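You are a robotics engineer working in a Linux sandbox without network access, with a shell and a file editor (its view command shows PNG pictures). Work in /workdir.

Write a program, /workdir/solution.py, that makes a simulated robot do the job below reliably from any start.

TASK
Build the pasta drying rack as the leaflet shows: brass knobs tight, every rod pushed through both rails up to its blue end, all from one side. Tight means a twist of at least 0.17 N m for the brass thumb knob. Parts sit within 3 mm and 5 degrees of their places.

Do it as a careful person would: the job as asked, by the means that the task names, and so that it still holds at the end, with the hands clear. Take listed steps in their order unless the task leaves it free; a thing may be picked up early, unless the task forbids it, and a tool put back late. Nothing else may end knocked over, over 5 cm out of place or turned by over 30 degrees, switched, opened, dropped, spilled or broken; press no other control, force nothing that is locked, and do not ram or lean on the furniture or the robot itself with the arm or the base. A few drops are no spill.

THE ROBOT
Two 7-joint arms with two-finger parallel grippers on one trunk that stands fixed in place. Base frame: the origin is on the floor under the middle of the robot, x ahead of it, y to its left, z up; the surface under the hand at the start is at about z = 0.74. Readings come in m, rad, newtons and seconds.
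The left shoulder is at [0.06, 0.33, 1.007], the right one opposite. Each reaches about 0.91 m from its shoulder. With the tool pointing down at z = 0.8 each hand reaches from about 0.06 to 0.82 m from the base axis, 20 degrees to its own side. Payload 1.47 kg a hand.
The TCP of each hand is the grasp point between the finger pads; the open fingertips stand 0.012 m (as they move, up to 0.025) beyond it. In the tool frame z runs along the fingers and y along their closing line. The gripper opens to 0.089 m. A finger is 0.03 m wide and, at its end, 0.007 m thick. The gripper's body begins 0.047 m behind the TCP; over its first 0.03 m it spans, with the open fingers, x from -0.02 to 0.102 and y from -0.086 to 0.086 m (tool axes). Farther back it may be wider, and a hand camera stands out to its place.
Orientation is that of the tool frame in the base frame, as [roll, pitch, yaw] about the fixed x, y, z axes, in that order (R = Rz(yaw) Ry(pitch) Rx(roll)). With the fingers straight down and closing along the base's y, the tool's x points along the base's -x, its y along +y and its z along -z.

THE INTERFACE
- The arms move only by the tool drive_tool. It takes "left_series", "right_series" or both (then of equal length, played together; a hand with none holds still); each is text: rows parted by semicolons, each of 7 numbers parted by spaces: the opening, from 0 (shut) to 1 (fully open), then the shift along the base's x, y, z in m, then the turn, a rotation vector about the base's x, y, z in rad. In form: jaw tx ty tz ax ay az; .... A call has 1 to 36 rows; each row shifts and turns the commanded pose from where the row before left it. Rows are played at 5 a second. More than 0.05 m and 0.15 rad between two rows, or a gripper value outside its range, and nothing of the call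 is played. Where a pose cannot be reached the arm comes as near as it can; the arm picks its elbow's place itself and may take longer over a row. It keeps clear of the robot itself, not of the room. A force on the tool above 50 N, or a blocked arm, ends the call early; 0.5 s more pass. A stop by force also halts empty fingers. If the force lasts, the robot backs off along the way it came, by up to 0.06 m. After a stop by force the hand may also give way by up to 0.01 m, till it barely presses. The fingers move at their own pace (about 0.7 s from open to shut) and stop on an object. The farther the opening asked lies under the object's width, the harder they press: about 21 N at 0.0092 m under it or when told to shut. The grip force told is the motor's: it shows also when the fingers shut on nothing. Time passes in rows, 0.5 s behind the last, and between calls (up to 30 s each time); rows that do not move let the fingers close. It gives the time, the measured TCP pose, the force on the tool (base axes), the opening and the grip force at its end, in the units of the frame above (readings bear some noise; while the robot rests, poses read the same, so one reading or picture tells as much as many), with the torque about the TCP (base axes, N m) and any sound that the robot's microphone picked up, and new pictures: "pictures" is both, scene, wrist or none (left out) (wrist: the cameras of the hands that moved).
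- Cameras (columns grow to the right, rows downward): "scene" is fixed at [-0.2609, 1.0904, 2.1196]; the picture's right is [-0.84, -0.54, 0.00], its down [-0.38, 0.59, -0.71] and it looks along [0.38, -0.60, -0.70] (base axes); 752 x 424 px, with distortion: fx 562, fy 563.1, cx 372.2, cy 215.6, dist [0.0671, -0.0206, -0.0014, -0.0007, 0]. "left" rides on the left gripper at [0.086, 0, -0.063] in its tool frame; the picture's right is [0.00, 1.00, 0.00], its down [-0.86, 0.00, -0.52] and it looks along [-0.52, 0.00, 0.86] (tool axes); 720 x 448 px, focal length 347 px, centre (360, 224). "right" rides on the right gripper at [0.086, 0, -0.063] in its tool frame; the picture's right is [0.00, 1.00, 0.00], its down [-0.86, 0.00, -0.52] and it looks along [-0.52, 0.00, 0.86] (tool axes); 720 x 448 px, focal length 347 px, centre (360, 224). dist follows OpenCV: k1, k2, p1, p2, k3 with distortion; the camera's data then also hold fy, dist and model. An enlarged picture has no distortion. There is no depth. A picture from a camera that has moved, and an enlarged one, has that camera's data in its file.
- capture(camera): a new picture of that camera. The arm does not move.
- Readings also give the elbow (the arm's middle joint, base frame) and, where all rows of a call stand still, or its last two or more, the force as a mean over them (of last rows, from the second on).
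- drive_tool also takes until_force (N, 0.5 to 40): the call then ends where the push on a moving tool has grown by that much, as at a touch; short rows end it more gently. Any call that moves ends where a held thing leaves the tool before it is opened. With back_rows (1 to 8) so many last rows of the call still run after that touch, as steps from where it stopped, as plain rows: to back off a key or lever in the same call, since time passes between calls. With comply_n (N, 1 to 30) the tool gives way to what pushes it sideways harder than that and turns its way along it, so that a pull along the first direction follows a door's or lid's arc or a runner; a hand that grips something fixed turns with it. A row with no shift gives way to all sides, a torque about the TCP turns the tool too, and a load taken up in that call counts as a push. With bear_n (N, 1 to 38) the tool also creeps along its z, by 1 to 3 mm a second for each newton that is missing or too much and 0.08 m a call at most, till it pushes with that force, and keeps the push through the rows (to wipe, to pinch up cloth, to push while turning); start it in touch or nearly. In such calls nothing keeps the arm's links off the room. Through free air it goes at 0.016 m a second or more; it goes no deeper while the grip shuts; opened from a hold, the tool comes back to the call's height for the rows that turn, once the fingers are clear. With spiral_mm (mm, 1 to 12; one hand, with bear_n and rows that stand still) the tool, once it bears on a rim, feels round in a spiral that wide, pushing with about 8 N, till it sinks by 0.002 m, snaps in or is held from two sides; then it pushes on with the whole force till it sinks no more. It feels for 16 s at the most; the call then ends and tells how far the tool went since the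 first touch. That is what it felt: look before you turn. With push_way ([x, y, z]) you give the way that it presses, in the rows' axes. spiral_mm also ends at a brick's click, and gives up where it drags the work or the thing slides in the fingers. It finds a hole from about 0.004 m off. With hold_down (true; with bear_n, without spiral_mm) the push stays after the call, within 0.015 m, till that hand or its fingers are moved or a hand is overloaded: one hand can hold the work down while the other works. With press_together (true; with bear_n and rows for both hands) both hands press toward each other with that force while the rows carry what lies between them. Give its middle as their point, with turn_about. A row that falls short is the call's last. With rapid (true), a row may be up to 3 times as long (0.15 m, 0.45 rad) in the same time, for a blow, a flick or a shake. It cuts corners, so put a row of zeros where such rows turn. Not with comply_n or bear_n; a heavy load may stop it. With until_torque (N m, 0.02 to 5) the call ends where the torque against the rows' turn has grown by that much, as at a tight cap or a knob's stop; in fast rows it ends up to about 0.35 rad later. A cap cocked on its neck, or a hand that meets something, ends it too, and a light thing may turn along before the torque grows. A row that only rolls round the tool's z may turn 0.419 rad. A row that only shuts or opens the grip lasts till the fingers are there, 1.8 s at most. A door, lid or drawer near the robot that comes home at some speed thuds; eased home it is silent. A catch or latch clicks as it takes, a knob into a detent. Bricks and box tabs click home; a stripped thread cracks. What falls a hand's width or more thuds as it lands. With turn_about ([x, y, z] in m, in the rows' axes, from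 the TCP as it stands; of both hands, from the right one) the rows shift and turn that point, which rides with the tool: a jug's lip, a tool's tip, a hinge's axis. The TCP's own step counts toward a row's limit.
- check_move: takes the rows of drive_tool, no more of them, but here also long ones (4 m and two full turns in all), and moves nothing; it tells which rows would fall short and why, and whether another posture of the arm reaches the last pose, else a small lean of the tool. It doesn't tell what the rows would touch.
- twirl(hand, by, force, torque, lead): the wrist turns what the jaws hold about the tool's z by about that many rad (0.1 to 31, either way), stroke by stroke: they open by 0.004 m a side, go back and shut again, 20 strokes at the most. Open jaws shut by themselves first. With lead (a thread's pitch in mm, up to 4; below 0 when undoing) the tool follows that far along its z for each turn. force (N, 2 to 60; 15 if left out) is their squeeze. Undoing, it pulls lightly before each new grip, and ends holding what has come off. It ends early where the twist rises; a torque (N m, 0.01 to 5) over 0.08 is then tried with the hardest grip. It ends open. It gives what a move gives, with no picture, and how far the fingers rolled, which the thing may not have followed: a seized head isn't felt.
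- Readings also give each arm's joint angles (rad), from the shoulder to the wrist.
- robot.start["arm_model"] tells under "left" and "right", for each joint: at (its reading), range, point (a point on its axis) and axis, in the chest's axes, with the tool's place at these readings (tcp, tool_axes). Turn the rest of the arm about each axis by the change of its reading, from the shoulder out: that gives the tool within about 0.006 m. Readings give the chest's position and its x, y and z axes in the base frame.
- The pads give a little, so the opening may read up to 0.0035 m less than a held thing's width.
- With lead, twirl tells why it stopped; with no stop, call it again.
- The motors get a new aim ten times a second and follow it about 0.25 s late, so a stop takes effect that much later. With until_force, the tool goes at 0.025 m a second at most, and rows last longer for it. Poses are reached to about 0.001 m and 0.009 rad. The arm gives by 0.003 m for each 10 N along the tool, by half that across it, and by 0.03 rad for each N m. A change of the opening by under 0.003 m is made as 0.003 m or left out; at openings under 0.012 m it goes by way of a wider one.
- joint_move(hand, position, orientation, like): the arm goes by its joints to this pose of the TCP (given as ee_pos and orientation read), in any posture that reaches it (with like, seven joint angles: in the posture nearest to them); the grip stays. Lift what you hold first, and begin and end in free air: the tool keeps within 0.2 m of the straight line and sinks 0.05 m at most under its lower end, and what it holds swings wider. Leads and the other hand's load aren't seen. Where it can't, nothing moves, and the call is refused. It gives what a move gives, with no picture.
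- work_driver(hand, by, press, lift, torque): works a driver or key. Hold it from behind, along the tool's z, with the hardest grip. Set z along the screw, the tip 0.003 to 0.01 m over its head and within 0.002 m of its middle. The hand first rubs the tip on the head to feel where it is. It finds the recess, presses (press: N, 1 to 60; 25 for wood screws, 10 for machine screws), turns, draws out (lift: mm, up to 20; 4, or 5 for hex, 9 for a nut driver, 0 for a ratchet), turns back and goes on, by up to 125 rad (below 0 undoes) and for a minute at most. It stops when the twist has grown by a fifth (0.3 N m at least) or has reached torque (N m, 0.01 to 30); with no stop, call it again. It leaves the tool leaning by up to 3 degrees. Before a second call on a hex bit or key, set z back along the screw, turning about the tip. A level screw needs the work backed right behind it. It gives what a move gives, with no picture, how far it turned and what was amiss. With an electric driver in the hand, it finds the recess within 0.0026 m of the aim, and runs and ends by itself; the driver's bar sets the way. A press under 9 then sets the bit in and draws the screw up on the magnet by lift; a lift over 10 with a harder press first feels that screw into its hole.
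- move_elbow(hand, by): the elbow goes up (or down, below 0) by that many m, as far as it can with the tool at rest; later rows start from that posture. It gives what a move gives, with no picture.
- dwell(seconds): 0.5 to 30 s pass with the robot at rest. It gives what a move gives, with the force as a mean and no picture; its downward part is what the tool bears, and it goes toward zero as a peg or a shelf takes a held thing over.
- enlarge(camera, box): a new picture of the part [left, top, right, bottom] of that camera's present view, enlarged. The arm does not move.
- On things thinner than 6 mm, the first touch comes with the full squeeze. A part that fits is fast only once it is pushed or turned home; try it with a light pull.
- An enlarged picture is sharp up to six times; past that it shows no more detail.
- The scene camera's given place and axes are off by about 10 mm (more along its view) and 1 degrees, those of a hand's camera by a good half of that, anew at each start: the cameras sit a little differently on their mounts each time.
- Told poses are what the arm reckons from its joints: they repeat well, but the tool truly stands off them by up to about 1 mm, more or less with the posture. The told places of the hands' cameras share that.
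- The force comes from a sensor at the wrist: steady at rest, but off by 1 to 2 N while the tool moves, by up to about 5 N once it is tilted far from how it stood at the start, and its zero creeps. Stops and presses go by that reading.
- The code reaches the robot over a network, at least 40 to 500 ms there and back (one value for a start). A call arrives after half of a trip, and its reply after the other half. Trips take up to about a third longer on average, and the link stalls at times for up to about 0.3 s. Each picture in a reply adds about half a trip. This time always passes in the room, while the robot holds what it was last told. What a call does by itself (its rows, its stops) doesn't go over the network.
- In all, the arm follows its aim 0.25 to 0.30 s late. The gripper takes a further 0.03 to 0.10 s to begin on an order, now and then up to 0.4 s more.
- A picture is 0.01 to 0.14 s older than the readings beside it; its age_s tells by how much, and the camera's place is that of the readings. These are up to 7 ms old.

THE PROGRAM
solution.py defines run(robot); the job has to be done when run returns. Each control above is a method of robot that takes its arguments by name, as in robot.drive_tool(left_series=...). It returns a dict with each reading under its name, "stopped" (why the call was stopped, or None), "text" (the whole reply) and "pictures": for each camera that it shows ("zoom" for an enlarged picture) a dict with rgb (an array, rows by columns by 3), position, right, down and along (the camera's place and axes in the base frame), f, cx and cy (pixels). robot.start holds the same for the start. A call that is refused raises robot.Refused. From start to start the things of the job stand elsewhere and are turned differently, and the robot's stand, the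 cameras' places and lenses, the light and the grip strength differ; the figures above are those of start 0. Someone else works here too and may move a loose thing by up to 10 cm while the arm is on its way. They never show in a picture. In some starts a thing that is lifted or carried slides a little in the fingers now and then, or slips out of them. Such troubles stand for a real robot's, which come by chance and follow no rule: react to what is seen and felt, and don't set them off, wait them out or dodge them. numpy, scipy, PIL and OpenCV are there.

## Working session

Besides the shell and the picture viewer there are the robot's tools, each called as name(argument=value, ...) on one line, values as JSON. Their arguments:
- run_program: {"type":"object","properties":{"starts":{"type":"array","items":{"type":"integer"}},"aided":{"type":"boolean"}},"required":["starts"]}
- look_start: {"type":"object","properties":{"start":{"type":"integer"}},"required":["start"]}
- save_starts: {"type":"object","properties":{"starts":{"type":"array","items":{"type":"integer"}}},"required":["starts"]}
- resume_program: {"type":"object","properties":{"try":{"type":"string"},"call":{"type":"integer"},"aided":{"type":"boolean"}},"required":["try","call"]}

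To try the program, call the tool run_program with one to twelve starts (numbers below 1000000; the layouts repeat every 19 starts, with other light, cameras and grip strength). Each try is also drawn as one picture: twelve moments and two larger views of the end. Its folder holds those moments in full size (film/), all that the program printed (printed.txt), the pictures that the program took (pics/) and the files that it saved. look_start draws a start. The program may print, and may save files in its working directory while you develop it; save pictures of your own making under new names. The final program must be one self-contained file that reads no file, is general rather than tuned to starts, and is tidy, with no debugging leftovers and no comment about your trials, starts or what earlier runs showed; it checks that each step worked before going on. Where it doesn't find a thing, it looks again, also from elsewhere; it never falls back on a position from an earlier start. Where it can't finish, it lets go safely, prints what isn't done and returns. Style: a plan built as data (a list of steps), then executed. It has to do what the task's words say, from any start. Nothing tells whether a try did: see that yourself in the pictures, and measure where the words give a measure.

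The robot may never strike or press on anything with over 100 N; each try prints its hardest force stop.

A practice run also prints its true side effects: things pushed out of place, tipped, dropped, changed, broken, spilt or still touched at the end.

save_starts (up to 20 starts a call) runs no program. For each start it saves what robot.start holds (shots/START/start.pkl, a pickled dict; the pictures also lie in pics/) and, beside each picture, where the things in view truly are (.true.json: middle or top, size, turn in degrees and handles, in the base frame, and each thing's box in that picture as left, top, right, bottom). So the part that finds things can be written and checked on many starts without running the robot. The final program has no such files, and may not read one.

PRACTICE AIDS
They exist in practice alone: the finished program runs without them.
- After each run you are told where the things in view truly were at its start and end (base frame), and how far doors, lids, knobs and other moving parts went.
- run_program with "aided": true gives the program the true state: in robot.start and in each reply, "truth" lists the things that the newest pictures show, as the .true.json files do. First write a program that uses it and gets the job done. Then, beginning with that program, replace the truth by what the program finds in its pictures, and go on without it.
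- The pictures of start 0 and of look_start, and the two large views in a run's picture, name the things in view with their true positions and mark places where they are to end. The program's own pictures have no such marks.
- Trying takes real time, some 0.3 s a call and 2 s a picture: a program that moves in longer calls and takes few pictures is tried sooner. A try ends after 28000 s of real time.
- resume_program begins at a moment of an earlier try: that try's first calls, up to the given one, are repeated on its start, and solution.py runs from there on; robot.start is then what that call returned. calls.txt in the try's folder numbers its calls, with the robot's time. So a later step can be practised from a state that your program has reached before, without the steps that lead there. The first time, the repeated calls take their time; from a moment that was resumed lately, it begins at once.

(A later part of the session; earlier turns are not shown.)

run_program(starts=[1,3,4,6,8,9,11,12,13,14,15,18], aided=true)

```text
start 1: the program ran to its end; ended at 467 s after 215 calls; force stops 0; side effects: none; picture: runs/013_start1/film.png
truly, at the start (base frame, m): pasta rack base middle [0.437, -0.077, 0.754], turned -84.0 degrees; rack leg middle [0.408, 0.345, 0.836], turned -90.0 degrees; rack leg middle [0.468, 0.345, 0.836], turned -90.0 degrees; rack leg middle [0.528, 0.345, 0.836], turned -90.0 degrees; rack leg middle [0.588, 0.345, 0.836], turned -90.0 degrees; rack rail middle [0.446, 0.11, 0.753], turned -92.0 degrees; rack rail middle [0.422, 0.171, 0.753], turned -81.0 degrees; drying rod middle [0.344, -0.337, 0.759], turned 180.0 degrees; drying rod middle [0.386, -0.337, 0.759], turned 180.0 degrees; drying rod middle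 [0.426, -0.337, 0.759], turned 0.0 degrees; drying rod middle [0.47, -0.337, 0.759], turned 180.0 degrees; drying rod middle [0.51, -0.337, 0.759], turned 0.0 degrees; drying rod middle [0.554, -0.337, 0.759], turned 180.0 degrees; drying rod middle [0.596, -0.337, 0.759], turned 180.0 degrees; brass thumb knob middle [0.595, 0.442, 0.747], turned 177.0 degrees; brass thumb knob middle [0.378, 0.265, 0.747], turned 23.0 degrees
truly, at the end (base frame, m): pasta rack base middle [0.437, -0.077, 0.754], turned -84.0 degrees; rack leg middle [0.555, 0.021, 0.84], turned -86.0 degrees; rack leg middle [0.319, -0.176, 0.84], turned -173.0 degrees; rack leg middle [0.3, -0.007, 0.84], turned -174.0 degrees; rack rail middle [0.447, -0.163, 0.906], turned -84.0 degrees; rack rail middle [0.428, 0.006, 0.906], turned -84.0 degrees; drying rod middle [0.344, -0.337, 0.759], turned 180.0 degrees; drying rod middle [0.386, -0.337, 0.759], turned 180.0 degrees; drying rod middle [0.426, -0.337, 0.759], turned 0.0 degrees; drying rod middle [0.47, -0.337, 0.759], turned 180.0 degrees; drying rod middle [0.51, -0.337, 0.759], turned 0.0 degrees; brass thumb knob middle [0.555, 0.021, 0.926], turned 119.0 degrees; brass thumb knob middle [0.741, 0.13, 0.747], turned 161.0 degrees; brass thumb knob middle [0.569, 0.269, 0.747], turned -79.0 degrees

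start 3: the program ran to its end; ended at 513 s after 238 calls; force stops 0; side effects: none; picture: runs/013_start3/film.png
truly, at the start (base frame, m): pasta rack base middle [0.569, 0.012, 0.754], turned -92.0 degrees; rack leg middle [0.508, 0.445, 0.836], turned -90.0 degrees; rack leg middle [0.568, 0.445, 0.836], turned -90.0 degrees; rack leg middle [0.628, 0.445, 0.836], turned -90.0 degrees; rack leg middle [0.688, 0.445, 0.836], turned -90.0 degrees; rack rail middle [0.386, 0.021, 0.753], turned 179.0 degrees; rack rail middle [0.533, 0.318, 0.753], turned -89.0 degrees; drying rod middle [0.444, -0.237, 0.759], turned 180.0 degrees; drying rod middle [0.486, -0.237, 0.759], turned 180.0 degrees; drying rod middle [0.526, -0.237, 0.759], turned 0.0 degrees; drying rod middle [0.57, -0.237, 0.759], turned 180.0 degrees; drying rod middle [0.61, -0.237, 0.759], turned 0.0 degrees; drying rod middle [0.654, -0.237, 0.759], turned 180.0 degrees; drying rod middle [0.696, -0.237, 0.759], turned 180.0 degrees; brass thumb knob middle [0.711, 0.346, 0.747], turned 137.0 degrees; brass thumb knob middle [0.531, 0.367, 0.747], turned 70.0 degrees
truly, at the end (base frame, m): pasta rack base middle [0.569, 0.012, 0.754], turned -92.0 degrees; rack leg middle [0.695, -0.076, 0.84], turned -94.0 degrees; rack leg middle [0.7, 0.094, 0.84], turned -94.0 degrees; rack leg middle [0.439, -0.069, 0.84], turned 178.0 degrees; rack leg middle [0.444, 0.101, 0.84], turned -92.0 degrees; rack rail middle [0.568, -0.073, 0.906], turned -92.0 degrees; rack rail middle [0.572, 0.097, 0.906], turned -91.0 degrees; drying rod middle [0.444, -0.237, 0.759], turned 180.0 degrees; drying rod middle [0.486, -0.237, 0.759], turned 180.0 degrees; drying rod middle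 [0.526, -0.237, 0.759], turned 0.0 degrees; drying rod middle [0.57, -0.237, 0.759], turned 180.0 degrees; drying rod middle [0.61, -0.237, 0.759], turned 0.0 degrees; drying rod middle [0.654, -0.237, 0.759], turned 180.0 degrees; drying rod middle [0.696, -0.237, 0.759], turned 180.0 degrees; brass thumb knob middle [0.695, -0.076, 0.926], turned 85.0 degrees; brass thumb knob middle [0.7, 0.094, 0.926], turned 20.0 degrees

start 4: the program ran to its end; ended at 565 s after 242 calls; force stops 0; side effects: none; picture: runs/013_start4/film.png
truly, at the start (base frame, m): pasta rack base middle [0.599, 0.02, 0.754], turned -95.0 degrees; rack leg middle [0.508, 0.395, 0.836], turned -90.0 degrees; rack leg middle [0.568, 0.395, 0.836], turned -90.0 degrees; rack leg middle [0.628, 0.395, 0.836], turned -90.0 degrees; rack leg middle [0.688, 0.395, 0.836], turned -90.0 degrees; rack rail middle [0.563, 0.187, 0.753], turned -90.0 degrees; rack rail middle [0.649, 0.273, 0.753], turned -89.0 degrees; drying rod middle [0.444, -0.287, 0.759], turned 180.0 degrees; drying rod middle [0.486, -0.287, 0.759], turned 180.0 degrees; drying rod middle [0.526, -0.287, 0.759], turned 0.0 degrees; drying rod middle [0.57, -0.287, 0.759], turned 180.0 degrees; drying rod middle [0.61, -0.287, 0.759], turned 0.0 degrees; drying rod middle [0.654, -0.287, 0.759], turned 180.0 degrees; drying rod middle [0.696, -0.287, 0.759], turned 180.0 degrees; brass thumb knob middle [0.542, 0.34, 0.747], turned -50.0 degrees; brass thumb knob middle [0.534, 0.502, 0.747], turned -139.0 degrees
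truly, at the end (base frame, m): pasta rack base middle [0.562, 0.019, 0.754], turned -95.0 degrees; rack leg middle [0.683, -0.076, 0.84], turned -97.0 degrees; rack leg middle [0.697, 0.093, 0.84], turned -97.0 degrees; rack leg middle [0.442, 0.114, 0.84], turned -95.0 degrees; rack leg middle [0.428, -0.055, 0.84], turned -95.0 degrees; rack rail middle [0.556, -0.066, 0.906], turned -95.0 degrees; rack rail middle [0.569, 0.104, 0.906], turned -95.0 degrees; drying rod middle [0.444, -0.287, 0.759], turned 180.0 degrees; drying rod middle [0.654, -0.287, 0.759], turned 180.0 degrees; drying rod middle [0.696, -0.287, 0.759], turned 180.0 degrees; brass thumb knob middle [0.683, -0.076, 0.926], turned -28.0 degrees; brass thumb knob middle [0.697, 0.093, 0.926], turned 166.0 degrees; brass thumb knob middle [0.422, 0.373, 0.747], turned 131.0 degrees; brass thumb knob middle [0.821, 0.392, 0.747], turned -132.0 degrees

start 6: the program ran to its end; ended at 483 s after 215 calls; force stops 0; side effects: none; picture: runs/013_start6/film.png
truly, at the start (base frame, m): pasta rack base middle [0.496, 0.035, 0.754], turned -83.0 degrees; rack leg middle [0.458, 0.445, 0.836], turned -90.0 degrees; rack leg middle [0.518, 0.445, 0.836], turned -90.0 degrees; rack leg middle [0.578, 0.445, 0.836], turned -90.0 degrees; rack leg middle [0.638, 0.445, 0.836], turned -90.0 degrees; rack rail middle [0.55, 0.254, 0.753], turned -88.0 degrees; rack rail middle [0.523, 0.295, 0.753], turned -90.0 degrees; drying rod middle [0.394, -0.237, 0.759], turned 180.0 degrees; drying rod middle [0.436, -0.237, 0.759], turned 180.0 degrees; drying rod middle [0.476, -0.237, 0.759], turned 0.0 degrees; drying rod middle [0.52, -0.237, 0.759], turned 180.0 degrees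; drying rod middle [0.56, -0.237, 0.759], turned 0.0 degrees; drying rod middle [0.604, -0.237, 0.759], turned 180.0 degrees; drying rod middle [0.646, -0.237, 0.759], turned 180.0 degrees; brass thumb knob middle [0.792, 0.291, 0.747], turned 1.0 degrees; brass thumb knob middle [0.34, 0.258, 0.747], turned -89.0 degrees
truly, at the end (base frame, m): pasta rack base middle [0.496, 0.035, 0.754], turned -83.0 degrees; rack leg middle [0.634, -0.033, 0.84], turned -175.0 degrees; rack leg middle [0.613, 0.135, 0.84], turned -85.0 degrees; rack leg middle [0.379, -0.065, 0.84], turned -173.0 degrees; rack leg middle [0.359, 0.104, 0.84], turned -173.0 degrees; rack rail middle [0.507, -0.049, 0.906], turned -83.0 degrees; rack rail middle [0.486, 0.119, 0.906], turned -83.0 degrees; drying rod middle [0.394, -0.237, 0.759], turned 180.0 degrees; drying rod middle [0.436, -0.237, 0.759], turned 180.0 degrees; drying rod middle [0.476, -0.237, 0.759], turned 0.0 degrees; drying rod middle [0.52, -0.237, 0.759], turned 180.0 degrees; drying rod middle [0.56, -0.237, 0.759], turned 0.0 degrees; drying rod middle [0.604, -0.237, 0.759], turned 180.0 degrees; drying rod middle [0.646, -0.237, 0.759], turned 180.0 degrees; brass thumb knob middle [0.613, 0.135, 0.926], turned -81.0 degrees; brass thumb knob middle [0.634, -0.033, 0.926], turned -40.0 degrees

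start 8: the program ran to its end; ended at 240 s after 139 calls; force stops 0; side effects: none; picture: runs/013_start8/film.png
truly, at the start (base frame, m): pasta rack base middle [0.627, -0.106, 0.754], turned -97.0 degrees; rack leg middle [0.558, 0.295, 0.836], turned -90.0 degrees; rack leg middle [0.618, 0.295, 0.836], turned -90.0 degrees; rack leg middle [0.678, 0.295, 0.836], turned -90.0 degrees; rack leg middle [0.738, 0.295, 0.836], turned -90.0 degrees; rack rail middle [0.562, 0.066, 0.753], turned -95.0 degrees; rack rail middle [0.572, 0.172, 0.753], turned -72.0 degrees; drying rod middle [0.494, -0.387, 0.759], turned 180.0 degrees; drying rod middle [0.536, -0.387, 0.759], turned 180.0 degrees; drying rod middle [0.576, -0.387, 0.759], turned 0.0 degrees; drying rod middle [0.62, -0.387, 0.759], turned 180.0 degrees; drying rod middle [0.66, -0.387, 0.759], turned 0.0 degrees; drying rod middle [0.704, -0.387, 0.759], turned 180.0 degrees; drying rod middle [0.746, -0.387, 0.759], turned 180.0 degrees; brass thumb knob middle [0.851, 0.277, 0.747], turned -64.0 degrees; brass thumb knob middle [0.448, 0.319, 0.747], turned -94.0 degrees
truly, at the end (base frame, m): pasta rack base middle [0.531, -0.106, 0.754], turned -97.0 degrees; rack leg middle [0.648, -0.205, 0.84], turned -97.0 degrees; rack leg middle [0.668, -0.037, 0.84], turned -97.0 degrees; rack leg middle [0.394, -0.175, 0.84], turned 173.0 degrees; rack leg middle [0.414, -0.006, 0.84], turned -97.0 degrees; rack rail middle [0.521, -0.191, 0.906], turned -97.0 degrees; rack rail middle [0.564, 0.194, 0.749], turned -77.0 degrees; drying rod middle [0.494, -0.387, 0.759], turned 180.0 degrees; drying rod middle [0.536, -0.387, 0.759], turned 180.0 degrees; drying rod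 middle [0.576, -0.387, 0.759], turned 0.0 degrees; drying rod middle [0.62, -0.387, 0.759], turned 180.0 degrees; drying rod middle [0.66, -0.387, 0.759], turned 0.0 degrees; drying rod middle [0.704, -0.387, 0.759], turned 180.0 degrees; drying rod middle [0.746, -0.387, 0.759], turned 180.0 degrees; brass thumb knob middle [0.851, 0.277, 0.747], turned -64.0 degrees; brass thumb knob middle [0.448, 0.319, 0.747], turned -94.0 degrees

start 9: the program ran to its end; ended at 532 s after 221 calls; force stops 0; side effects: none; picture: runs/013_start9/film.png
truly, at the start (base frame, m): pasta rack base middle [0.531, -0.054, 0.754], turned -75.0 degrees; rack leg middle [0.458, 0.345, 0.836], turned -90.0 degrees; rack leg middle [0.518, 0.345, 0.836], turned -90.0 degrees; rack leg middle [0.578, 0.345, 0.836], turned -90.0 degrees; rack leg middle [0.638, 0.345, 0.836], turned -90.0 degrees; rack rail middle [0.592, 0.138, 0.753], turned -97.0 degrees; rack rail middle [0.56, 0.213, 0.753], turned -81.0 degrees; drying rod middle [0.394, -0.337, 0.759], turned 180.0 degrees; drying rod middle [0.436, -0.337, 0.759], turned 180.0 degrees; drying rod middle [0.476, -0.337, 0.759], turned 0.0 degrees; drying rod middle [0.52, -0.337, 0.759], turned 180.0 degrees; drying rod middle [0.56, -0.337, 0.759], turned 0.0 degrees; drying rod middle [0.604, -0.337, 0.759], turned 180.0 degrees; drying rod middle [0.646, -0.337, 0.759], turned 180.0 degrees; brass thumb knob middle [0.347, 0.427, 0.747], turned 60.0 degrees; brass thumb knob middle [0.487, 0.286, 0.747], turned -10.0 degrees
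truly, at the end (base frame, m): pasta rack base middle [0.531, -0.054, 0.754], turned -75.0 degrees; rack leg middle [0.632, 0.062, 0.84], turned -76.0 degrees; rack leg middle [0.43, -0.17, 0.84], turned -165.0 degrees; rack leg middle [0.385, -0.006, 0.84], turned -165.0 degrees; rack rail middle [0.554, -0.137, 0.906], turned -75.0 degrees; rack rail middle [0.508, 0.027, 0.906], turned -75.0 degrees; drying rod middle [0.394, -0.337, 0.759], turned 180.0 degrees; drying rod middle [0.436, -0.337, 0.759], turned 180.0 degrees; drying rod middle [0.476, -0.337, 0.759], turned 0.0 degrees; drying rod middle [0.52, -0.337, 0.759], turned 180.0 degrees; drying rod middle [0.56, -0.337, 0.759], turned 0.0 degrees; drying rod middle [0.604, -0.337, 0.759], turned 180.0 degrees; drying rod middle [0.646, -0.337, 0.759], turned 180.0 degrees; brass thumb knob middle [0.632, 0.062, 0.926], turned -4.0 degrees; brass thumb knob middle [0.405, 0.45, 0.747], turned -154.0 degrees; brass thumb knob middle [0.344, 0.232, 0.747], turned 129.0 degrees

start 11: the program ran to its end; ended at 497 s after 225 calls; force stops 0; side effects: none; picture: runs/013_start11/film.png
truly, at the start (base frame, m): pasta rack base middle [0.604, -0.03, 0.754], turned -97.0 degrees; rack leg middle [0.558, 0.395, 0.836], turned -90.0 degrees; rack leg middle [0.618, 0.395, 0.836], turned -90.0 degrees; rack leg middle [0.678, 0.395, 0.836], turned -90.0 degrees; rack leg middle [0.738, 0.395, 0.836], turned -90.0 degrees; rack rail middle [0.563, 0.146, 0.753], turned -91.0 degrees; rack rail middle [0.599, 0.228, 0.753], turned -77.0 degrees; drying rod middle [0.494, -0.287, 0.759], turned 180.0 degrees; drying rod middle [0.536, -0.287, 0.759], turned 180.0 degrees; drying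 rod middle [0.576, -0.287, 0.759], turned 0.0 degrees; drying rod middle [0.62, -0.287, 0.759], turned 180.0 degrees; drying rod middle [0.66, -0.287, 0.759], turned 0.0 degrees; drying rod middle [0.704, -0.287, 0.759], turned 180.0 degrees; drying rod middle [0.746, -0.287, 0.759], turned 180.0 degrees; brass thumb knob middle [0.59, 0.343, 0.747], turned 80.0 degrees; brass thumb knob middle [0.781, 0.33, 0.747], turned 103.0 degrees
truly, at the end (base frame, m): pasta rack base middle [0.526, -0.029, 0.754], turned -97.0 degrees; rack leg middle [0.642, -0.13, 0.84], turned -100.0 degrees; rack leg middle [0.663, 0.039, 0.84], turned -100.0 degrees; rack leg middle [0.388, -0.097, 0.84], turned 173.0 degrees; rack leg middle [0.409, 0.071, 0.84], turned -97.0 degrees; rack rail middle [0.514, -0.113, 0.906], turned -97.0 degrees; rack rail middle [0.536, 0.055, 0.906], turned -97.0 degrees; drying rod middle [0.494, -0.287, 0.759], turned 180.0 degrees; drying rod middle [0.536, -0.287, 0.759], turned 180.0 degrees; drying rod middle [0.576, -0.287, 0.759], turned 0.0 degrees; drying rod middle [0.62, -0.287, 0.759], turned 180.0 degrees; drying rod middle [0.66, -0.287, 0.759], turned 0.0 degrees; drying rod middle [0.704, -0.287, 0.759], turned 180.0 degrees; drying rod middle [0.746, -0.287, 0.759], turned 180.0 degrees; brass thumb knob middle [0.642, -0.13, 0.926], turned 100.0 degrees; brass thumb knob middle [0.663, 0.039, 0.926], turned 62.0 degrees

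start 12: the program ran to its end; ended at 493 s after 223 calls; force stops 0; side effects: none; picture: runs/013_start12/film.png
truly, at the start (base frame, m): pasta rack base middle [0.568, 0.008, 0.754], turned -103.0 degrees; rack leg middle [0.508, 0.395, 0.836], turned -90.0 degrees; rack leg middle [0.568, 0.395, 0.836], turned -90.0 degrees; rack leg middle [0.628, 0.395, 0.836], turned -90.0 degrees; rack leg middle [0.688, 0.395, 0.836], turned -90.0 degrees; rack rail middle [0.599, 0.206, 0.753], turned -91.0 degrees; rack rail middle [0.521, 0.286, 0.753], turned -92.0 degrees; drying rod middle [0.444, -0.287, 0.759], turned 180.0 degrees; drying rod middle [0.486, -0.287, 0.759], turned 180.0 degrees; drying rod middle [0.526, -0.287, 0.759], turned 0.0 degrees; drying rod middle [0.57, -0.287, 0.759], turned 180.0 degrees; drying rod middle [0.61, -0.287, 0.759], turned 0.0 degrees; drying rod middle [0.654, -0.287, 0.759], turned 180.0 degrees; drying rod middle [0.696, -0.287, 0.759], turned 180.0 degrees; brass thumb knob middle [0.7, 0.296, 0.747], turned -167.0 degrees; brass thumb knob middle [0.586, 0.347, 0.747], turned -169.0 degrees
truly, at the end (base frame, m): pasta rack base middle [0.536, 0.011, 0.754], turned -102.0 degrees; rack leg middle [0.678, 0.068, 0.84], turned -103.0 degrees; rack leg middle [0.393, -0.046, 0.84], turned -102.0 degrees; rack leg middle [0.427, 0.12, 0.84], turned -102.0 degrees; rack rail middle [0.518, -0.072, 0.906], turned -102.0 degrees; rack rail middle [0.553, 0.093, 0.906], turned -102.0 degrees; drying rod middle [0.444, -0.287, 0.759], turned 180.0 degrees; drying rod middle [0.486, -0.287, 0.759], turned 180.0 degrees; drying rod middle [0.526, -0.287, 0.759], turned 0.0 degrees; drying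 rod middle [0.57, -0.287, 0.759], turned 180.0 degrees; drying rod middle [0.61, -0.287, 0.759], turned 0.0 degrees; drying rod middle [0.654, -0.287, 0.759], turned 180.0 degrees; drying rod middle [0.696, -0.287, 0.759], turned 180.0 degrees; brass thumb knob middle [0.678, 0.068, 0.926], turned -155.0 degrees; brass thumb knob middle [0.408, 0.347, 0.747], turned -117.0 degrees; brass thumb knob middle [0.71, 0.472, 0.747], turned -177.0 degrees

start 13: the program ran to its end; ended at 506 s after 229 calls; force stops 0; side effects: none; picture: runs/013_start13/film.png
truly, at the start (base frame, m): pasta rack base middle [0.611, 0.009, 0.754], turned -95.0 degrees; rack leg middle [0.508, 0.395, 0.836], turned -90.0 degrees; rack leg middle [0.568, 0.395, 0.836], turned -90.0 degrees; rack leg middle [0.628, 0.395, 0.836], turned -90.0 degrees; rack leg middle [0.688, 0.395, 0.836], turned -90.0 degrees; rack rail middle [0.745, 0.18, 0.753], turned -92.0 degrees; rack rail middle [0.651, 0.269, 0.753], turned 70.0 degrees; drying rod middle [0.444, -0.287, 0.759], turned 180.0 degrees; drying rod middle [0.486, -0.287, 0.759], turned 180.0 degrees; drying rod middle [0.526, -0.287, 0.759], turned 0.0 degrees; drying rod middle [0.57, -0.287, 0.759], turned 180.0 degrees; drying rod middle [0.61, -0.287, 0.759], turned 0.0 degrees; drying rod middle [0.654, -0.287, 0.759], turned 180.0 degrees; drying rod middle [0.696, -0.287, 0.759], turned 180.0 degrees; brass thumb knob middle [0.451, 0.25, 0.747], turned 101.0 degrees; brass thumb knob middle [0.462, 0.192, 0.747], turned 149.0 degrees
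truly, at the end (base frame, m): pasta rack base middle [0.551, 0.008, 0.754], turned -94.0 degrees; rack leg middle [0.672, -0.086, 0.84], turned -96.0 degrees; rack leg middle [0.685, 0.084, 0.84], turned -96.0 degrees; rack leg middle [0.429, 0.102, 0.84], turned -94.0 degrees; rack rail middle [0.545, -0.077, 0.906], turned -94.0 degrees; rack rail middle [0.557, 0.093, 0.906], turned 86.0 degrees; drying rod middle [0.444, -0.287, 0.759], turned 180.0 degrees; drying rod middle [0.486, -0.287, 0.759], turned 180.0 degrees; drying rod middle [0.526, -0.287, 0.759], turned 0.0 degrees; drying rod middle [0.57, -0.287, 0.759], turned 180.0 degrees; drying rod middle [0.61, -0.287, 0.759], turned 0.0 degrees; drying rod middle [0.654, -0.287, 0.759], turned 180.0 degrees; drying rod middle [0.696, -0.287, 0.759], turned 180.0 degrees; brass thumb knob middle [0.685, 0.084, 0.926], turned 71.0 degrees; brass thumb knob middle [0.672, -0.086, 0.926], turned 127.0 degrees; brass thumb knob middle [0.439, 0.359, 0.747], turned -107.0 degrees

start 14: the program ran to its end; ended at 486 s after 261 calls; force stops 0; side effects: none; picture: runs/013_start14/film.png
truly, at the start (base frame, m): pasta rack base middle [0.631, 0.036, 0.754], turned -89.0 degrees; rack leg middle [0.558, 0.445, 0.836], turned -90.0 degrees; rack leg middle [0.618, 0.445, 0.836], turned -90.0 degrees; rack leg middle [0.678, 0.445, 0.836], turned -90.0 degrees; rack leg middle [0.738, 0.445, 0.836], turned -90.0 degrees; rack rail middle [0.559, 0.246, 0.753], turned -93.0 degrees; rack rail middle [0.652, 0.311, 0.753], turned -91.0 degrees; drying rod middle [0.494, -0.237, 0.759], turned 180.0 degrees; drying rod middle [0.536, -0.237, 0.759], turned 180.0 degrees; drying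 rod middle [0.576, -0.237, 0.759], turned 0.0 degrees; drying rod middle [0.62, -0.237, 0.759], turned 180.0 degrees; drying rod middle [0.66, -0.237, 0.759], turned 0.0 degrees; drying rod middle [0.704, -0.237, 0.759], turned 180.0 degrees; drying rod middle [0.746, -0.237, 0.759], turned 180.0 degrees; brass thumb knob middle [0.603, 0.376, 0.747], turned -45.0 degrees; brass thumb knob middle [0.668, 0.358, 0.747], turned -73.0 degrees
truly, at the end (base frame, m): pasta rack base middle [0.541, 0.035, 0.754], turned -89.0 degrees; rack leg middle [0.671, -0.047, 0.84], turned -91.0 degrees; rack leg middle [0.667, 0.123, 0.84], turned -89.0 degrees; rack leg middle [0.415, -0.053, 0.84], turned -179.0 degrees; rack leg middle [0.411, 0.117, 0.84], turned -89.0 degrees; rack rail middle [0.544, -0.051, 0.906], turned -88.0 degrees; rack rail middle [0.539, 0.119, 0.906], turned -89.0 degrees; drying rod middle [0.494, -0.237, 0.759], turned 180.0 degrees; drying rod middle [0.536, -0.237, 0.759], turned 180.0 degrees; drying rod middle [0.576, -0.237, 0.759], turned 0.0 degrees; drying rod middle [0.62, -0.237, 0.759], turned 180.0 degrees; drying rod middle [0.66, -0.237, 0.759], turned 0.0 degrees; drying rod middle [0.704, -0.237, 0.759], turned 180.0 degrees; drying rod middle [0.746, -0.237, 0.759], turned 180.0 degrees; brass thumb knob middle [0.642, -0.052, 0.775], turned 100.0 degrees; brass thumb knob middle [0.671, -0.047, 0.926], turned -124.0 degrees

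start 15: the program ran to its end; ended at 528 s after 233 calls; force stops 0; side effects: none; picture: runs/013_start15/film.png
truly, at the start (base frame, m): pasta rack base middle [0.611, 0.089, 0.754], turned -101.0 degrees; rack leg middle [0.508, 0.495, 0.836], turned -90.0 degrees; rack leg middle [0.568, 0.495, 0.836], turned -90.0 degrees; rack leg middle [0.628, 0.495, 0.836], turned -90.0 degrees; rack leg middle [0.688, 0.495, 0.836], turned -90.0 degrees; rack rail middle [0.579, 0.285, 0.753], turned -95.0 degrees; rack rail middle [0.582, 0.368, 0.753], turned -99.0 degrees; drying rod middle [0.444, -0.187, 0.759], turned 180.0 degrees; drying rod middle [0.486, -0.187, 0.759], turned 180.0 degrees; drying rod middle [0.526, -0.187, 0.759], turned 0.0 degrees; drying rod middle [0.57, -0.187, 0.759], turned 180.0 degrees; drying rod middle [0.61, -0.187, 0.759], turned 0.0 degrees; drying rod middle [0.654, -0.187, 0.759], turned 180.0 degrees; drying rod middle [0.696, -0.187, 0.759], turned 180.0 degrees; brass thumb knob middle [0.393, 0.355, 0.747], turned 34.0 degrees; brass thumb knob middle [0.826, 0.457, 0.747], turned 70.0 degrees
truly, at the end (base frame, m): pasta rack base middle [0.555, 0.095, 0.754], turned -100.0 degrees; rack leg middle [0.666, -0.011, 0.84], turned -102.0 degrees; rack leg middle [0.696, 0.156, 0.84], turned -102.0 degrees; rack leg middle [0.414, 0.033, 0.84], turned -100.0 degrees; rack leg middle [0.444, 0.201, 0.84], turned -100.0 degrees; rack rail middle [0.54, 0.01, 0.906], turned -100.0 degrees; rack rail middle [0.57, 0.178, 0.906], turned -100.0 degrees; drying rod middle [0.444, -0.187, 0.759], turned 180.0 degrees; drying rod middle [0.486, -0.187, 0.759], turned 180.0 degrees; drying rod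 middle [0.526, -0.187, 0.759], turned 0.0 degrees; drying rod middle [0.57, -0.187, 0.759], turned 180.0 degrees; drying rod middle [0.61, -0.187, 0.759], turned 0.0 degrees; drying rod middle [0.654, -0.187, 0.759], turned 180.0 degrees; drying rod middle [0.696, -0.187, 0.759], turned 180.0 degrees; brass thumb knob middle [0.666, -0.011, 0.926], turned -28.0 degrees; brass thumb knob middle [0.696, 0.156, 0.926], turned 22.0 degrees

start 18: the program ran to its end; ended at 511 s after 227 calls; force stops 0; side effects: none; picture: runs/013_start18/film.png
truly, at the start (base frame, m): pasta rack base middle [0.486, -0.044, 0.754], turned -82.0 degrees; rack leg middle [0.458, 0.345, 0.836], turned -90.0 degrees; rack leg middle [0.518, 0.345, 0.836], turned -90.0 degrees; rack leg middle [0.578, 0.345, 0.836], turned -90.0 degrees; rack leg middle [0.638, 0.345, 0.836], turned -90.0 degrees; rack rail middle [0.487, 0.135, 0.753], turned -87.0 degrees; rack rail middle [0.478, 0.195, 0.753], turned -87.0 degrees; drying rod middle [0.394, -0.337, 0.759], turned 180.0 degrees; drying rod middle [0.436, -0.337, 0.759], turned 180.0 degrees; drying rod middle [0.476, -0.337, 0.759], turned 0.0 degrees; drying rod middle [0.52, -0.337, 0.759], turned 180.0 degrees; drying rod middle [0.56, -0.337, 0.759], turned 0.0 degrees; drying rod middle [0.604, -0.337, 0.759], turned 180.0 degrees; drying rod middle [0.646, -0.337, 0.759], turned 180.0 degrees; brass thumb knob middle [0.558, 0.455, 0.747], turned 58.0 degrees; brass thumb knob middle [0.67, 0.138, 0.747], turned -17.0 degrees
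truly, at the end (base frame, m): pasta rack base middle [0.486, -0.044, 0.754], turned -82.0 degrees; rack leg middle [0.624, -0.111, 0.84], turned -175.0 degrees; rack leg middle [0.601, 0.058, 0.84], turned -85.0 degrees; rack leg middle [0.37, -0.145, 0.84], turned -172.0 degrees; rack leg middle [0.347, 0.023, 0.84], turned -172.0 degrees; rack rail middle [0.497, -0.128, 0.906], turned -82.0 degrees; rack rail middle [0.474, 0.04, 0.906], turned -82.0 degrees; drying rod middle [0.394, -0.337, 0.759], turned 180.0 degrees; drying rod middle [0.436, -0.337, 0.759], turned 180.0 degrees; drying rod middle [0.476, -0.337, 0.759], turned 0.0 degrees; drying rod middle [0.52, -0.337, 0.759], turned 180.0 degrees; drying rod middle [0.56, -0.337, 0.759], turned 0.0 degrees; drying rod middle [0.604, -0.337, 0.759], turned 180.0 degrees; drying rod middle [0.646, -0.337, 0.759], turned 180.0 degrees; brass thumb knob middle [0.601, 0.058, 0.926], turned -3.0 degrees; brass thumb knob middle [0.624, -0.111, 0.926], turned -61.0 degrees
```

```bash
cd /workdir; cut -c1-200 runs/013_start4/out.txt | tail -60; for d in runs/013_*; do echo $d; grep -h -E "MISHAP|SLID|MOVED|HIGH|early|Error" $d/out.txt | cut -c1-130 | head -8; done
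```

```text
       [ 0.   ,  0.   ,  1.   ,  0.   ],
       [ 0.   ,  0.   ,  0.   ,  1.   ]]), array([[ 0.2588, -0.9659,  0.    ,  0.    ],
       [ 0.9659,  0.2588,  0.    ,  0.    ],
       [ 0.    ,  0.    ,  1.    ,  0.    ],
       [ 0.    ,  0.    ,  0.    ,  1.    ]]), array([[ 0., -1.,  0.,  0.],
       [ 1.,  0.,  0.,  0.],
       [ 0.,  0.,  1.,  0.],
       [ 0.,  0.,  0.,  1.]]), array([[-0.2588, -0.9659,  0.    ,  0.    ],
       [ 0.9659, -0.2588,  0.    ,  0.    ],
       [ 0.    ,  0.    ,  1.    ,  0.    ],
       [ 0.    ,  0.    ,  0.    ,  1.    ]]), array([[-0.5  , -0.866,  0.   ,  0.   ],
       [ 0.866, -0.5  ,  0.   ,  0.   ],
       [ 0.   ,  0.   ,  1.   ,  0.   ],
       [ 0.   ,  0.   ,  0.   ,  1.   ]]), array([[-0.7071, -0.7071,  0.    ,  0.    ],
       [ 0.7071, -0.7071,  0.    ,  0.    ],
       [ 0.    ,  0.    ,  1.    ,  0.    ],
       [ 0.    ,  0.    ,  0.    ,  1.    ]]), array([[-0.866, -0.5  ,  0.   ,  0.   ],
       [ 0.5  , -0.866,  0.   ,  0.   ],
       [ 0.   ,  0.   ,  1.   ,  0.   ],
       [ 0.   ,  0.   ,  0.   ,  1.   ]]), array([[-0.9659, -0.2588,  0.    ,  0.    ],
       [ 0.2588, -0.9659,  0.    ,  0.    ],
       [ 0.    ,  0.    ,  1.    ,  0.    ],
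       [ 0.    ,  0.    ,  0.    ,  1.    ]]), array([[-1., -0.,  0.,  0.],
       [ 0., -1.,  0.,  0.],
       [ 0.,  0.,  1.,  0.],
       [ 0.,  0.,  0.,  1.]]), array([[-0.9659,  0.2588,  0.    ,  0.    ],
       [-0.2588, -0.9659,  0.    ,  0.    ],
       [ 0.    ,  0.    ,  1.    ,  0.    ],
       [ 0.    ,  0.    ,  0.    ,  1.    ]]), array([[-0.866,  0.5  ,  0.   ,  0.   ],
       [-0.5  , -0.866,  0.   ,  0.   ],
       [ 0.   ,  0.   ,  1.   ,  0.   ],
       [ 0.   ,  0.   ,  0.   ,  1.   ]]), array([[-0.7071,  0.7071,  0.    ,  0.    ],
       [-0.7071, -0.7071,  0.    ,  0.    ],
       [ 0.    ,  0.    ,  1.    ,  0.    ],
       [ 0.    ,  0.    ,  0.    ,  1.    ]]), array([[-0.5  ,  0.866,  0.   ,  0.   ],
       [-0.866, -0.5  ,  0.   ,  0.   ],
       [ 0.   ,  0.   ,  1.   ,  0.   ],
       [ 0.   ,  0.   ,  0.   ,  1.   ]]), array([[-0.2588,  0.9659,  0.    ,  0.    ],
       [-0.9659, -0.2588,  0.    ,  0.    ],
       [ 0.    ,  0.    ,  1.    ,  0.    ],
       [ 0.    ,  0.    ,  0.    ,  1.    ]]), array([[-0.,  1.,  0.,  0.],
       [-1., -0.,  0.,  0.],
       [ 0.,  0.,  1.,  0.],
       [ 0.,  0.,  0.,  1.]]), array([[ 0.2588,  0.9659,  0.    ,  0.    ],
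       [-0.9659,  0.2588,  0.    ,  0.    ],
       [ 0.    ,  0.    ,  1.    ,  0.    ],
       [ 0.    ,  0.    ,  0.    ,  1.    ]]), array([[ 0.5  ,  0.866,  0.   ,  0.   ],
       [-0.866,  0.5  ,  0.   ,  0.   ],
       [ 0.   ,  0.   ,  1.   ,  0.   ],
       [ 0.   ,  0.   ,  0.   ,  1.   ]]), array([[ 0.7071,  0.7071,  0.    ,  0.    ],
       [-0.7071,  0.7071,  0.    ,  0.    ],
       [ 0.    ,  0.    ,  1.    ,  0.    ],
       [ 0.    ,  0.    ,  0.    ,  1.    ]]), array([[ 0.866,  0.5  ,  0.   ,  0.   ],
       [-0.5  ,  0.866,  0.   ,  0.   ],
       [ 0.   ,  0.   ,  1.   ,  0.   ],
       [ 0.   ,  0.   ,  0.   ,  1.   ]]), array([[ 0.9659,  0.2588,  0.    ,  0.    ],
       [-0.2588,  0.9659,  0.    ,  0.    ],
       [ 0.    ,  0.    ,  1.    ,  0.    ],
       [ 0.    ,  0.    ,  0.    ,  1.    ]])], way=(0, 0, -1), entry=0.0055, viewing=0.19), (-1, -1))

runs/013_start1
   SLID
   SLID
MISHAP no knob is to be seen t 440.8
MISHAP no knob is to be seen t 455.6
MISHAP no knob is to be seen t 466.9
KeyError: (Part(name='knob', boxes=[((0, 0, -0.007), (0.022, 0.022, 0.014))], width=0.024, grasps=[(array([[-1.    ,  0.    ,  0. 
runs/013_start11
   BASE MOVED [0.007 0.001 0.   ] 0
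MISHAP no knob is to be seen t 472.4
MISHAP no knob is to be seen t 484.1
MISHAP no knob is to be seen t 497.2
KeyError: (Part(name='knob', boxes=[((0, 0, -0.007), (0.022, 0.022, 0.014))], width=0.024, grasps=[(array([[-1.    ,  0.    ,  0. 
runs/013_start12
   BASE MOVED [0.013 0.003 0.   ] 1
MISHAP no knob is to be seen t 466.1
MISHAP no knob is to be seen t 480.3
MISHAP no knob is to be seen t 493.2
KeyError: (Part(name='knob', boxes=[((0, 0, -0.007), (0.022, 0.022, 0.014))], width=0.024, grasps=[(array([[-1.    ,  0.    ,  0. 
runs/013_start13
   BASE MOVED [ 0.01  -0.001  0.   ] 1
   SLID
   SLID
MISHAP no knob is to be seen t 480.0
MISHAP no knob is to be seen t 493.6
MISHAP no knob is to be seen t 506.1
KeyError: (Part(name='knob', boxes=[((0, 0, -0.007), (0.022, 0.022, 0.014))], width=0.024, grasps=[(array([[-1.    ,  0.    ,  0. 
runs/013_start14
   BASE MOVED [ 0.01  -0.001  0.   ] 0
   SLID
MISHAP the rail is not between the fingers t 245.8
MISHAP the rail is not where it was t 256.9
   SLID
MISHAP the knob does not go in t 452.0
MISHAP no knob is to be seen t 472.4
MISHAP no knob is to be seen t 486.3
runs/013_start15
   BASE MOVED [0.014 0.006 0.   ] 1
MISHAP no knob is to be seen t 499.6
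MISHAP no knob is to be seen t 515.3
MISHAP no knob is to be seen t 528.0
KeyError: (Part(name='knob', boxes=[((0, 0, -0.007), (0.022, 0.022, 0.014))], width=0.024, grasps=[(array([[-1.    ,  0.    ,  0. 
runs/013_start18
MISHAP no knob is to be seen t 484.2
MISHAP no knob is to be seen t 498.5
MISHAP no knob is to be seen t 511.3
KeyError: (Part(name='knob', boxes=[((0, 0, -0.007), (0.022, 0.022, 0.014))], width=0.024, grasps=[(array([[-1.    ,  0.    ,  0. 
runs/013_start3
   SLID
MISHAP no knob is to be seen t 485.5
MISHAP no knob is to be seen t 499.3
MISHAP no knob is to be seen t 513.0
KeyError: (Part(name='knob', boxes=[((0, 0, -0.007), (0.022, 0.022, 0.014))], width=0.024, grasps=[(array([[-1.    ,  0.    ,  0. 
runs/013_start4
   BASE MOVED [ 0.013 -0.001  0.   ] 0
MISHAP the part slipped out of the fingers t 155.1
MISHAP no knob is to be seen t 536.6
MISHAP no knob is to be seen t 551.0
MISHAP no knob is to be seen t 564.3
KeyError: (Part(name='knob', boxes=[((0, 0, -0.007), (0.022, 0.022, 0.014))], width=0.024, grasps=[(array([[-1.    ,  0.    ,  0. 
runs/013_start6
   SLID
   SLID
MISHAP no knob is to be seen t 457.8
MISHAP no knob is to be seen t 469.3
MISHAP no knob is to be seen t 483.1
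KeyError: (Part(name='knob', boxes=[((0, 0, -0.007), (0.022, 0.022, 0.014))], width=0.024, grasps=[(array([[-1.    ,  0.    ,  0. 
runs/013_start8
   BASE MOVED [0.009 0.    0.   ] 0
   SLID
   SLID
MISHAP the part slipped out of the fingers t 210.4
MISHAP no rail is to be seen t 228.7
MISHAP no rail is to be seen t 240.1
runs/013_start9
MISHAP no knob is to be seen t 500.6
MISHAP no knob is to be seen t 517.5
MISHAP no knob is to be seen t 531.3
KeyError: (Part(name='knob', boxes=[((0, 0, -0.007), (0.022, 0.022, 0.014))], width=0.024, grasps=[(array([[-1.    ,  0.    ,  0. 
```

```bash
cd /workdir && for d in runs/013_*; do echo "## $d"; grep -h -B1 -A1 -E "SLID" $d/out.txt | grep -v -E "SLID|^--" | cut -c1-110; done; for s in 4 8 14; do echo "#### $s"; grep -B4 -A4 -E "MISHAP (the)" runs/013_start$s/out.txt | cut -c1-420; done
```

```text
## runs/013_start1
    held leg [-2.3 -1.4 -0.3] yaw -174.0 96 tilt 0
inserted leg (1, -1) False [ 0.6 -0.2 -0.4]
    held leg [-2.3 -2.2 -0.3] yaw -174.0 96 tilt 1
inserted leg (-1, 1) True [-0.6 -0.  -0.2]
## runs/013_start11
## runs/013_start12
## runs/013_start13
    held leg [  1.1   1.6 -24.3] yaw 176.0 86 tilt 1
inserted leg (-1, -1) True [-0.6 -0.9  0.2]
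    held rail [ 0.6  1.5 -4.1] yaw 86.0 176 tilt 2
inserted rail 1 True [-1.1  0.5 -0. ]
## runs/013_start14
    held leg [-1.5 -2.2  0.4] yaw -89.0 -179 tilt 1
inserted leg (1, -1) False [-0.3 -0.8 -0.2]
    held knob [-0.9 -2.3 -0.3] yaw -100.0 151 tilt 1
inserted knob (1, -1) True [-0.9  0.9 -0.3]
## runs/013_start15
## runs/013_start18
## runs/013_start3
    held leg [-2.3  0.9  0.7] yaw 178.0 88 tilt 1
inserted leg (-1, -1) True [-0.3 -0.2  0.1]
## runs/013_start4
## runs/013_start6
    held leg [0.9 2.5 0.1] yaw -173.0 97 tilt 0
inserted leg (1, -1) True [ 0.  -0.2  0.2]
    held leg [ 1.3  2.5 -0.1] yaw -173.0 97 tilt 1
inserted leg (-1, 1) True [ 0.2  0.  -0.3]
## runs/013_start8
    held leg [ 0.9  2.6 -0.2] yaw 173.0 83 tilt 1
inserted leg (-1, -1) True [-0.2 -0.6 -0.3]
    held rail [-0.4  1.9 -1.8] yaw -97.0 173 tilt 0
inserted rail -1 False [-0.4 -0.  -0.3]
## runs/013_start9
#### 4
inserted leg (1, 1) True [0.3 0.2 0.1]
    check leg [0.1 0.5 0. ] yaw -95.0 -5 tilt 0
===  mount ('leg', (-1, -1)) t 141.8 call 69
grasp leg 1.31 lean [0. 0. 0.] rolls -7 41 room 0.011
MISHAP the part slipped out of the fingers t 155.1
   TRUTH [('base', [0.562, 0.019, 0.754], -95.0, 0), (' leg', [0.683, -0.076, 0.84], -95.0, 0), (' leg', [0.697, 0.093, 0.84], -95.0, 0), (' leg', [0.627, 0.395, 0.839], -88.0, 0), (' leg', [0.688, 0.395, 0.836], -90.0, 0), ('rail', [0.563, 0.187, 0.753], -90.0, 0), ('rail', [0.649, 0.273, 0.753], -89.0, 0), (' rod', [0.444, -0.287, 0.759], 180.0, 90), (' rod', [0.486, -0.287, 0.759], 180.0, 90), (' rod', [0.526, -0.
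   TRUTH [('base', [0.562, 0.019, 0.754], -95.0, 0), (' leg', [0.683, -0.076, 0.84], -95.0, 0), (' leg', [0.697, 0.093, 0.84], -95.0, 0), (' leg', [0.628, 0.395, 0.836], -87.0, 0), (' leg', [0.688, 0.395, 0.836], -90.0, 0), ('rail', [0.563, 0.187, 0.753], -90.0, 0), ('rail', [0.649, 0.273, 0.753], -89.0, 0), (' rod', [0.444, -0.287, 0.759], 180.0, 90), (' rod', [0.486, -0.287, 0.759], 180.0, 90), (' rod', [0.526, -0.
===  mount ('leg', (-1, -1)) t 162.4 call 80
grasp leg 1.24 lean [0. 0. 0.] rolls -6 41 room 0.097
#### 8
    check rail [ 0.4 -0.6  0. ] yaw -97.0 -7 tilt 0
===  mount ('rail', 1) t 199.5 call 112
grasp rail 1.06 lean [-0.  0.  0.] rolls 35 29 room 0.064
   call 118 t 210.4 ['stopped in row 4 (left hand): the held thing left the tool; the commanded pose is now the measured one']
MISHAP the part slipped out of the fingers t 210.4
   TRUTH [('base', [0.531, -0.106, 0.754], -97.0, 0), (' leg', [0.648, -0.205, 0.84], -97.0, 0), (' leg', [0.668, -0.037, 0.84], -97.0, 0), (' leg', [0.394, -0.175, 0.84], 173.0, 0), (' leg', [0.414, -0.006, 0.84], -97.0, 0), ('rail', [0.521, -0.191, 0.906], -97.0, 0), ('rail', [0.564, 0.194, 0.749], -77.0, 90), (' rod', [0.494, -0.387, 0.759], 180.0, 90), (' rod', [0.536, -0.387, 0.759], 180.0, 90), (' rod', [0.576,
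   TRUTH [('base', [0.531, -0.106, 0.754], -97.0, 0), (' leg', [0.648, -0.205, 0.84], -97.0, 0), (' leg', [0.668, -0.037, 0.84], -97.0, 0), (' leg', [0.394, -0.175, 0.84], 173.0, 0), (' leg', [0.414, -0.006, 0.84], -97.0, 0), ('rail', [0.521, -0.191, 0.906], -97.0, 0), ('rail', [0.564, 0.194, 0.749], -77.0, 90), (' rod', [0.494, -0.387, 0.759], 180.0, 90), (' rod', [0.536, -0.387, 0.759], 180.0, 90), (' rod', [0.576,
===  mount ('rail', 1) t 218.1 call 123
loose [('knob', [0.448, 0.319, 0.754]), ('knob', [0.851, 0.277, 0.754])]
#### 14
inserted rail -1 False [-1.3  1.  -0.3]
    check rail [ 0.5 -1.   0. ] yaw -89.0 1 tilt 0
===  mount ('rail', 1) t 236.2 call 133
grasp rail 1.57 lean [0. 0. 0.] rolls 1 25 room 0.009
MISHAP the rail is not between the fingers t 245.8
   TRUTH [('base', [0.541, 0.035, 0.754], -89.0, 0), (' leg', [0.671, -0.047, 0.84], -89.0, 0), (' leg', [0.667, 0.123, 0.84], -89.0, 0), (' leg', [0.415, -0.053, 0.84], -178.0, 0), (' leg', [0.411, 0.117, 0.84], -89.0, 0), ('rail', [0.543, -0.051, 0.906], -89.0, 0), ('rail', [0.616, 0.249, 0.753], -91.0, 0), (' rod', [0.494, -0.237, 0.759], 180.0, 90), (' rod', [0.536, -0.237, 0.759], 180.0, 90), (' rod', [0.576, -0
   TRUTH [('base', [0.541, 0.035, 0.754], -89.0, 0), (' leg', [0.671, -0.047, 0.84], -89.0, 0), (' leg', [0.667, 0.123, 0.84], -89.0, 0), (' leg', [0.415, -0.053, 0.84], -178.0, 0), (' leg', [0.411, 0.117, 0.84], -89.0, 0), ('rail', [0.543, -0.051, 0.906], -89.0, 0), ('rail', [0.616, 0.249, 0.753], -91.0, 0), (' rod', [0.494, -0.237, 0.759], 180.0, 90), (' rod', [0.536, -0.237, 0.759], 180.0, 90), (' rod', [0.576, -0
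===  mount ('rail', 1) t 254.1 call 143
grasp rail 1.57 lean [0. 0. 0.] rolls 1 25 room 0.009
   TRUTH [('base', [0.541, 0.035, 0.754], -89.0, 0), (' leg', [0.671, -0.047, 0.84], -89.0, 0), (' leg', [0.667, 0.123, 0.84], -89.0, 0), (' leg', [0.415, -0.053, 0.84], -178.0, 0), (' leg', [0.411, 0.117, 0.84], -89.0, 0), ('rail', [0.543, -0.051, 0.906], -89.0, 0), ('rail', [0.616, 0.249, 0.753], -91.0, 0), (' rod', [0.494, -0.237, 0.759], 180.0, 90), (' rod', [0.536, -0.237, 0.759], 180.0, 90), (' rod', [0.576, -0
MISHAP the rail is not where it was t 256.9
   TRUTH [('base', [0.541, 0.035, 0.754], -89.0, 0), (' leg', [0.671, -0.047, 0.84], -89.0, 0), (' leg', [0.667, 0.123, 0.84], -89.0, 0), (' leg', [0.415, -0.053, 0.84], -178.0, 0), (' leg', [0.411, 0.117, 0.84], -89.0, 0), ('rail', [0.543, -0.051, 0.906], -89.0, 0), ('rail', [0.616, 0.249, 0.753], -91.0, 0), (' rod', [0.494, -0.237, 0.759], 180.0, 90), (' rod', [0.536, -0.237, 0.759], 180.0, 90), (' rod', [0.576, -0
   TRUTH [('base', [0.541, 0.035, 0.754], -89.0, 0), (' leg', [0.671, -0.047, 0.84], -89.0, 0), (' leg', [0.667, 0.123, 0.84], -89.0, 0), (' leg', [0.415, -0.053, 0.84], -178.0, 0), (' leg', [0.411, 0.117, 0.84], -89.0, 0), ('rail', [0.543, -0.051, 0.906], -89.0, 0), ('rail', [0.616, 0.249, 0.753], -91.0, 0), (' rod', [0.494, -0.237, 0.759], 180.0, 90), (' rod', [0.536, -0.237, 0.759], 180.0, 90), (' rod', [0.576, -0
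===  mount ('rail', 1) t 263.4 call 150
loose [('knob', [0.668, 0.358, 0.754]), ('knob', [0.603, 0.376, 0.754]), ('rail', [0.616, 0.249, 0.753])]
--
    held knob [-0.7 -1.7  1.1] yaw -70.0 151 tilt 4
inserted knob (1, 1) True [-0.  -0.2  4. ]
    held knob [-1.3 -1.4  0.5] yaw -69.0 151 tilt 4
inserted knob (1, 1) True [-0.7 -0.8  3.8]
MISHAP the knob does not go in t 452.0
   TRUTH [('base', [0.541, 0.035, 0.754], -89.0, 0), (' leg', [0.671, -0.047, 0.84], -91.0, 0), (' leg', [0.667, 0.123, 0.84], -89.0, 0), (' leg', [0.415, -0.053, 0.84], -179.0, 0), (' leg', [0.411, 0.117, 0.84], -89.0, 0), ('rail', [0.544, -0.051, 0.906], -89.0, 0), ('rail', [0.539, 0.119, 0.906], -89.0, 0), (' rod', [0.494, -0.237, 0.759], 180.0, 90), (' rod', [0.536, -0.237, 0.759], 180.0, 90), (' rod', [0.576, -0
   call 242 t 454.3 ['heard: thud']
   TRUTH [('base', [0.541, 0.035, 0.754], -89.0, 0), (' leg', [0.671, -0.047, 0.84], -91.0, 0), (' leg', [0.667, 0.123, 0.84], -89.0, 0), (' leg', [0.415, -0.053, 0.84], -179.0, 0), (' leg', [0.411, 0.117, 0.84], -89.0, 0), ('rail', [0.544, -0.051, 0.906], -88.0, 0), ('rail', [0.539, 0.119, 0.906], -89.0, 0), (' rod', [0.494, -0.237, 0.759], 180.0, 90), (' rod', [0.536, -0.237, 0.759], 180.0, 90), (' rod', [0.576, -0
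===  mount ('knob', (1, 1)) t 458.7 call 245
```

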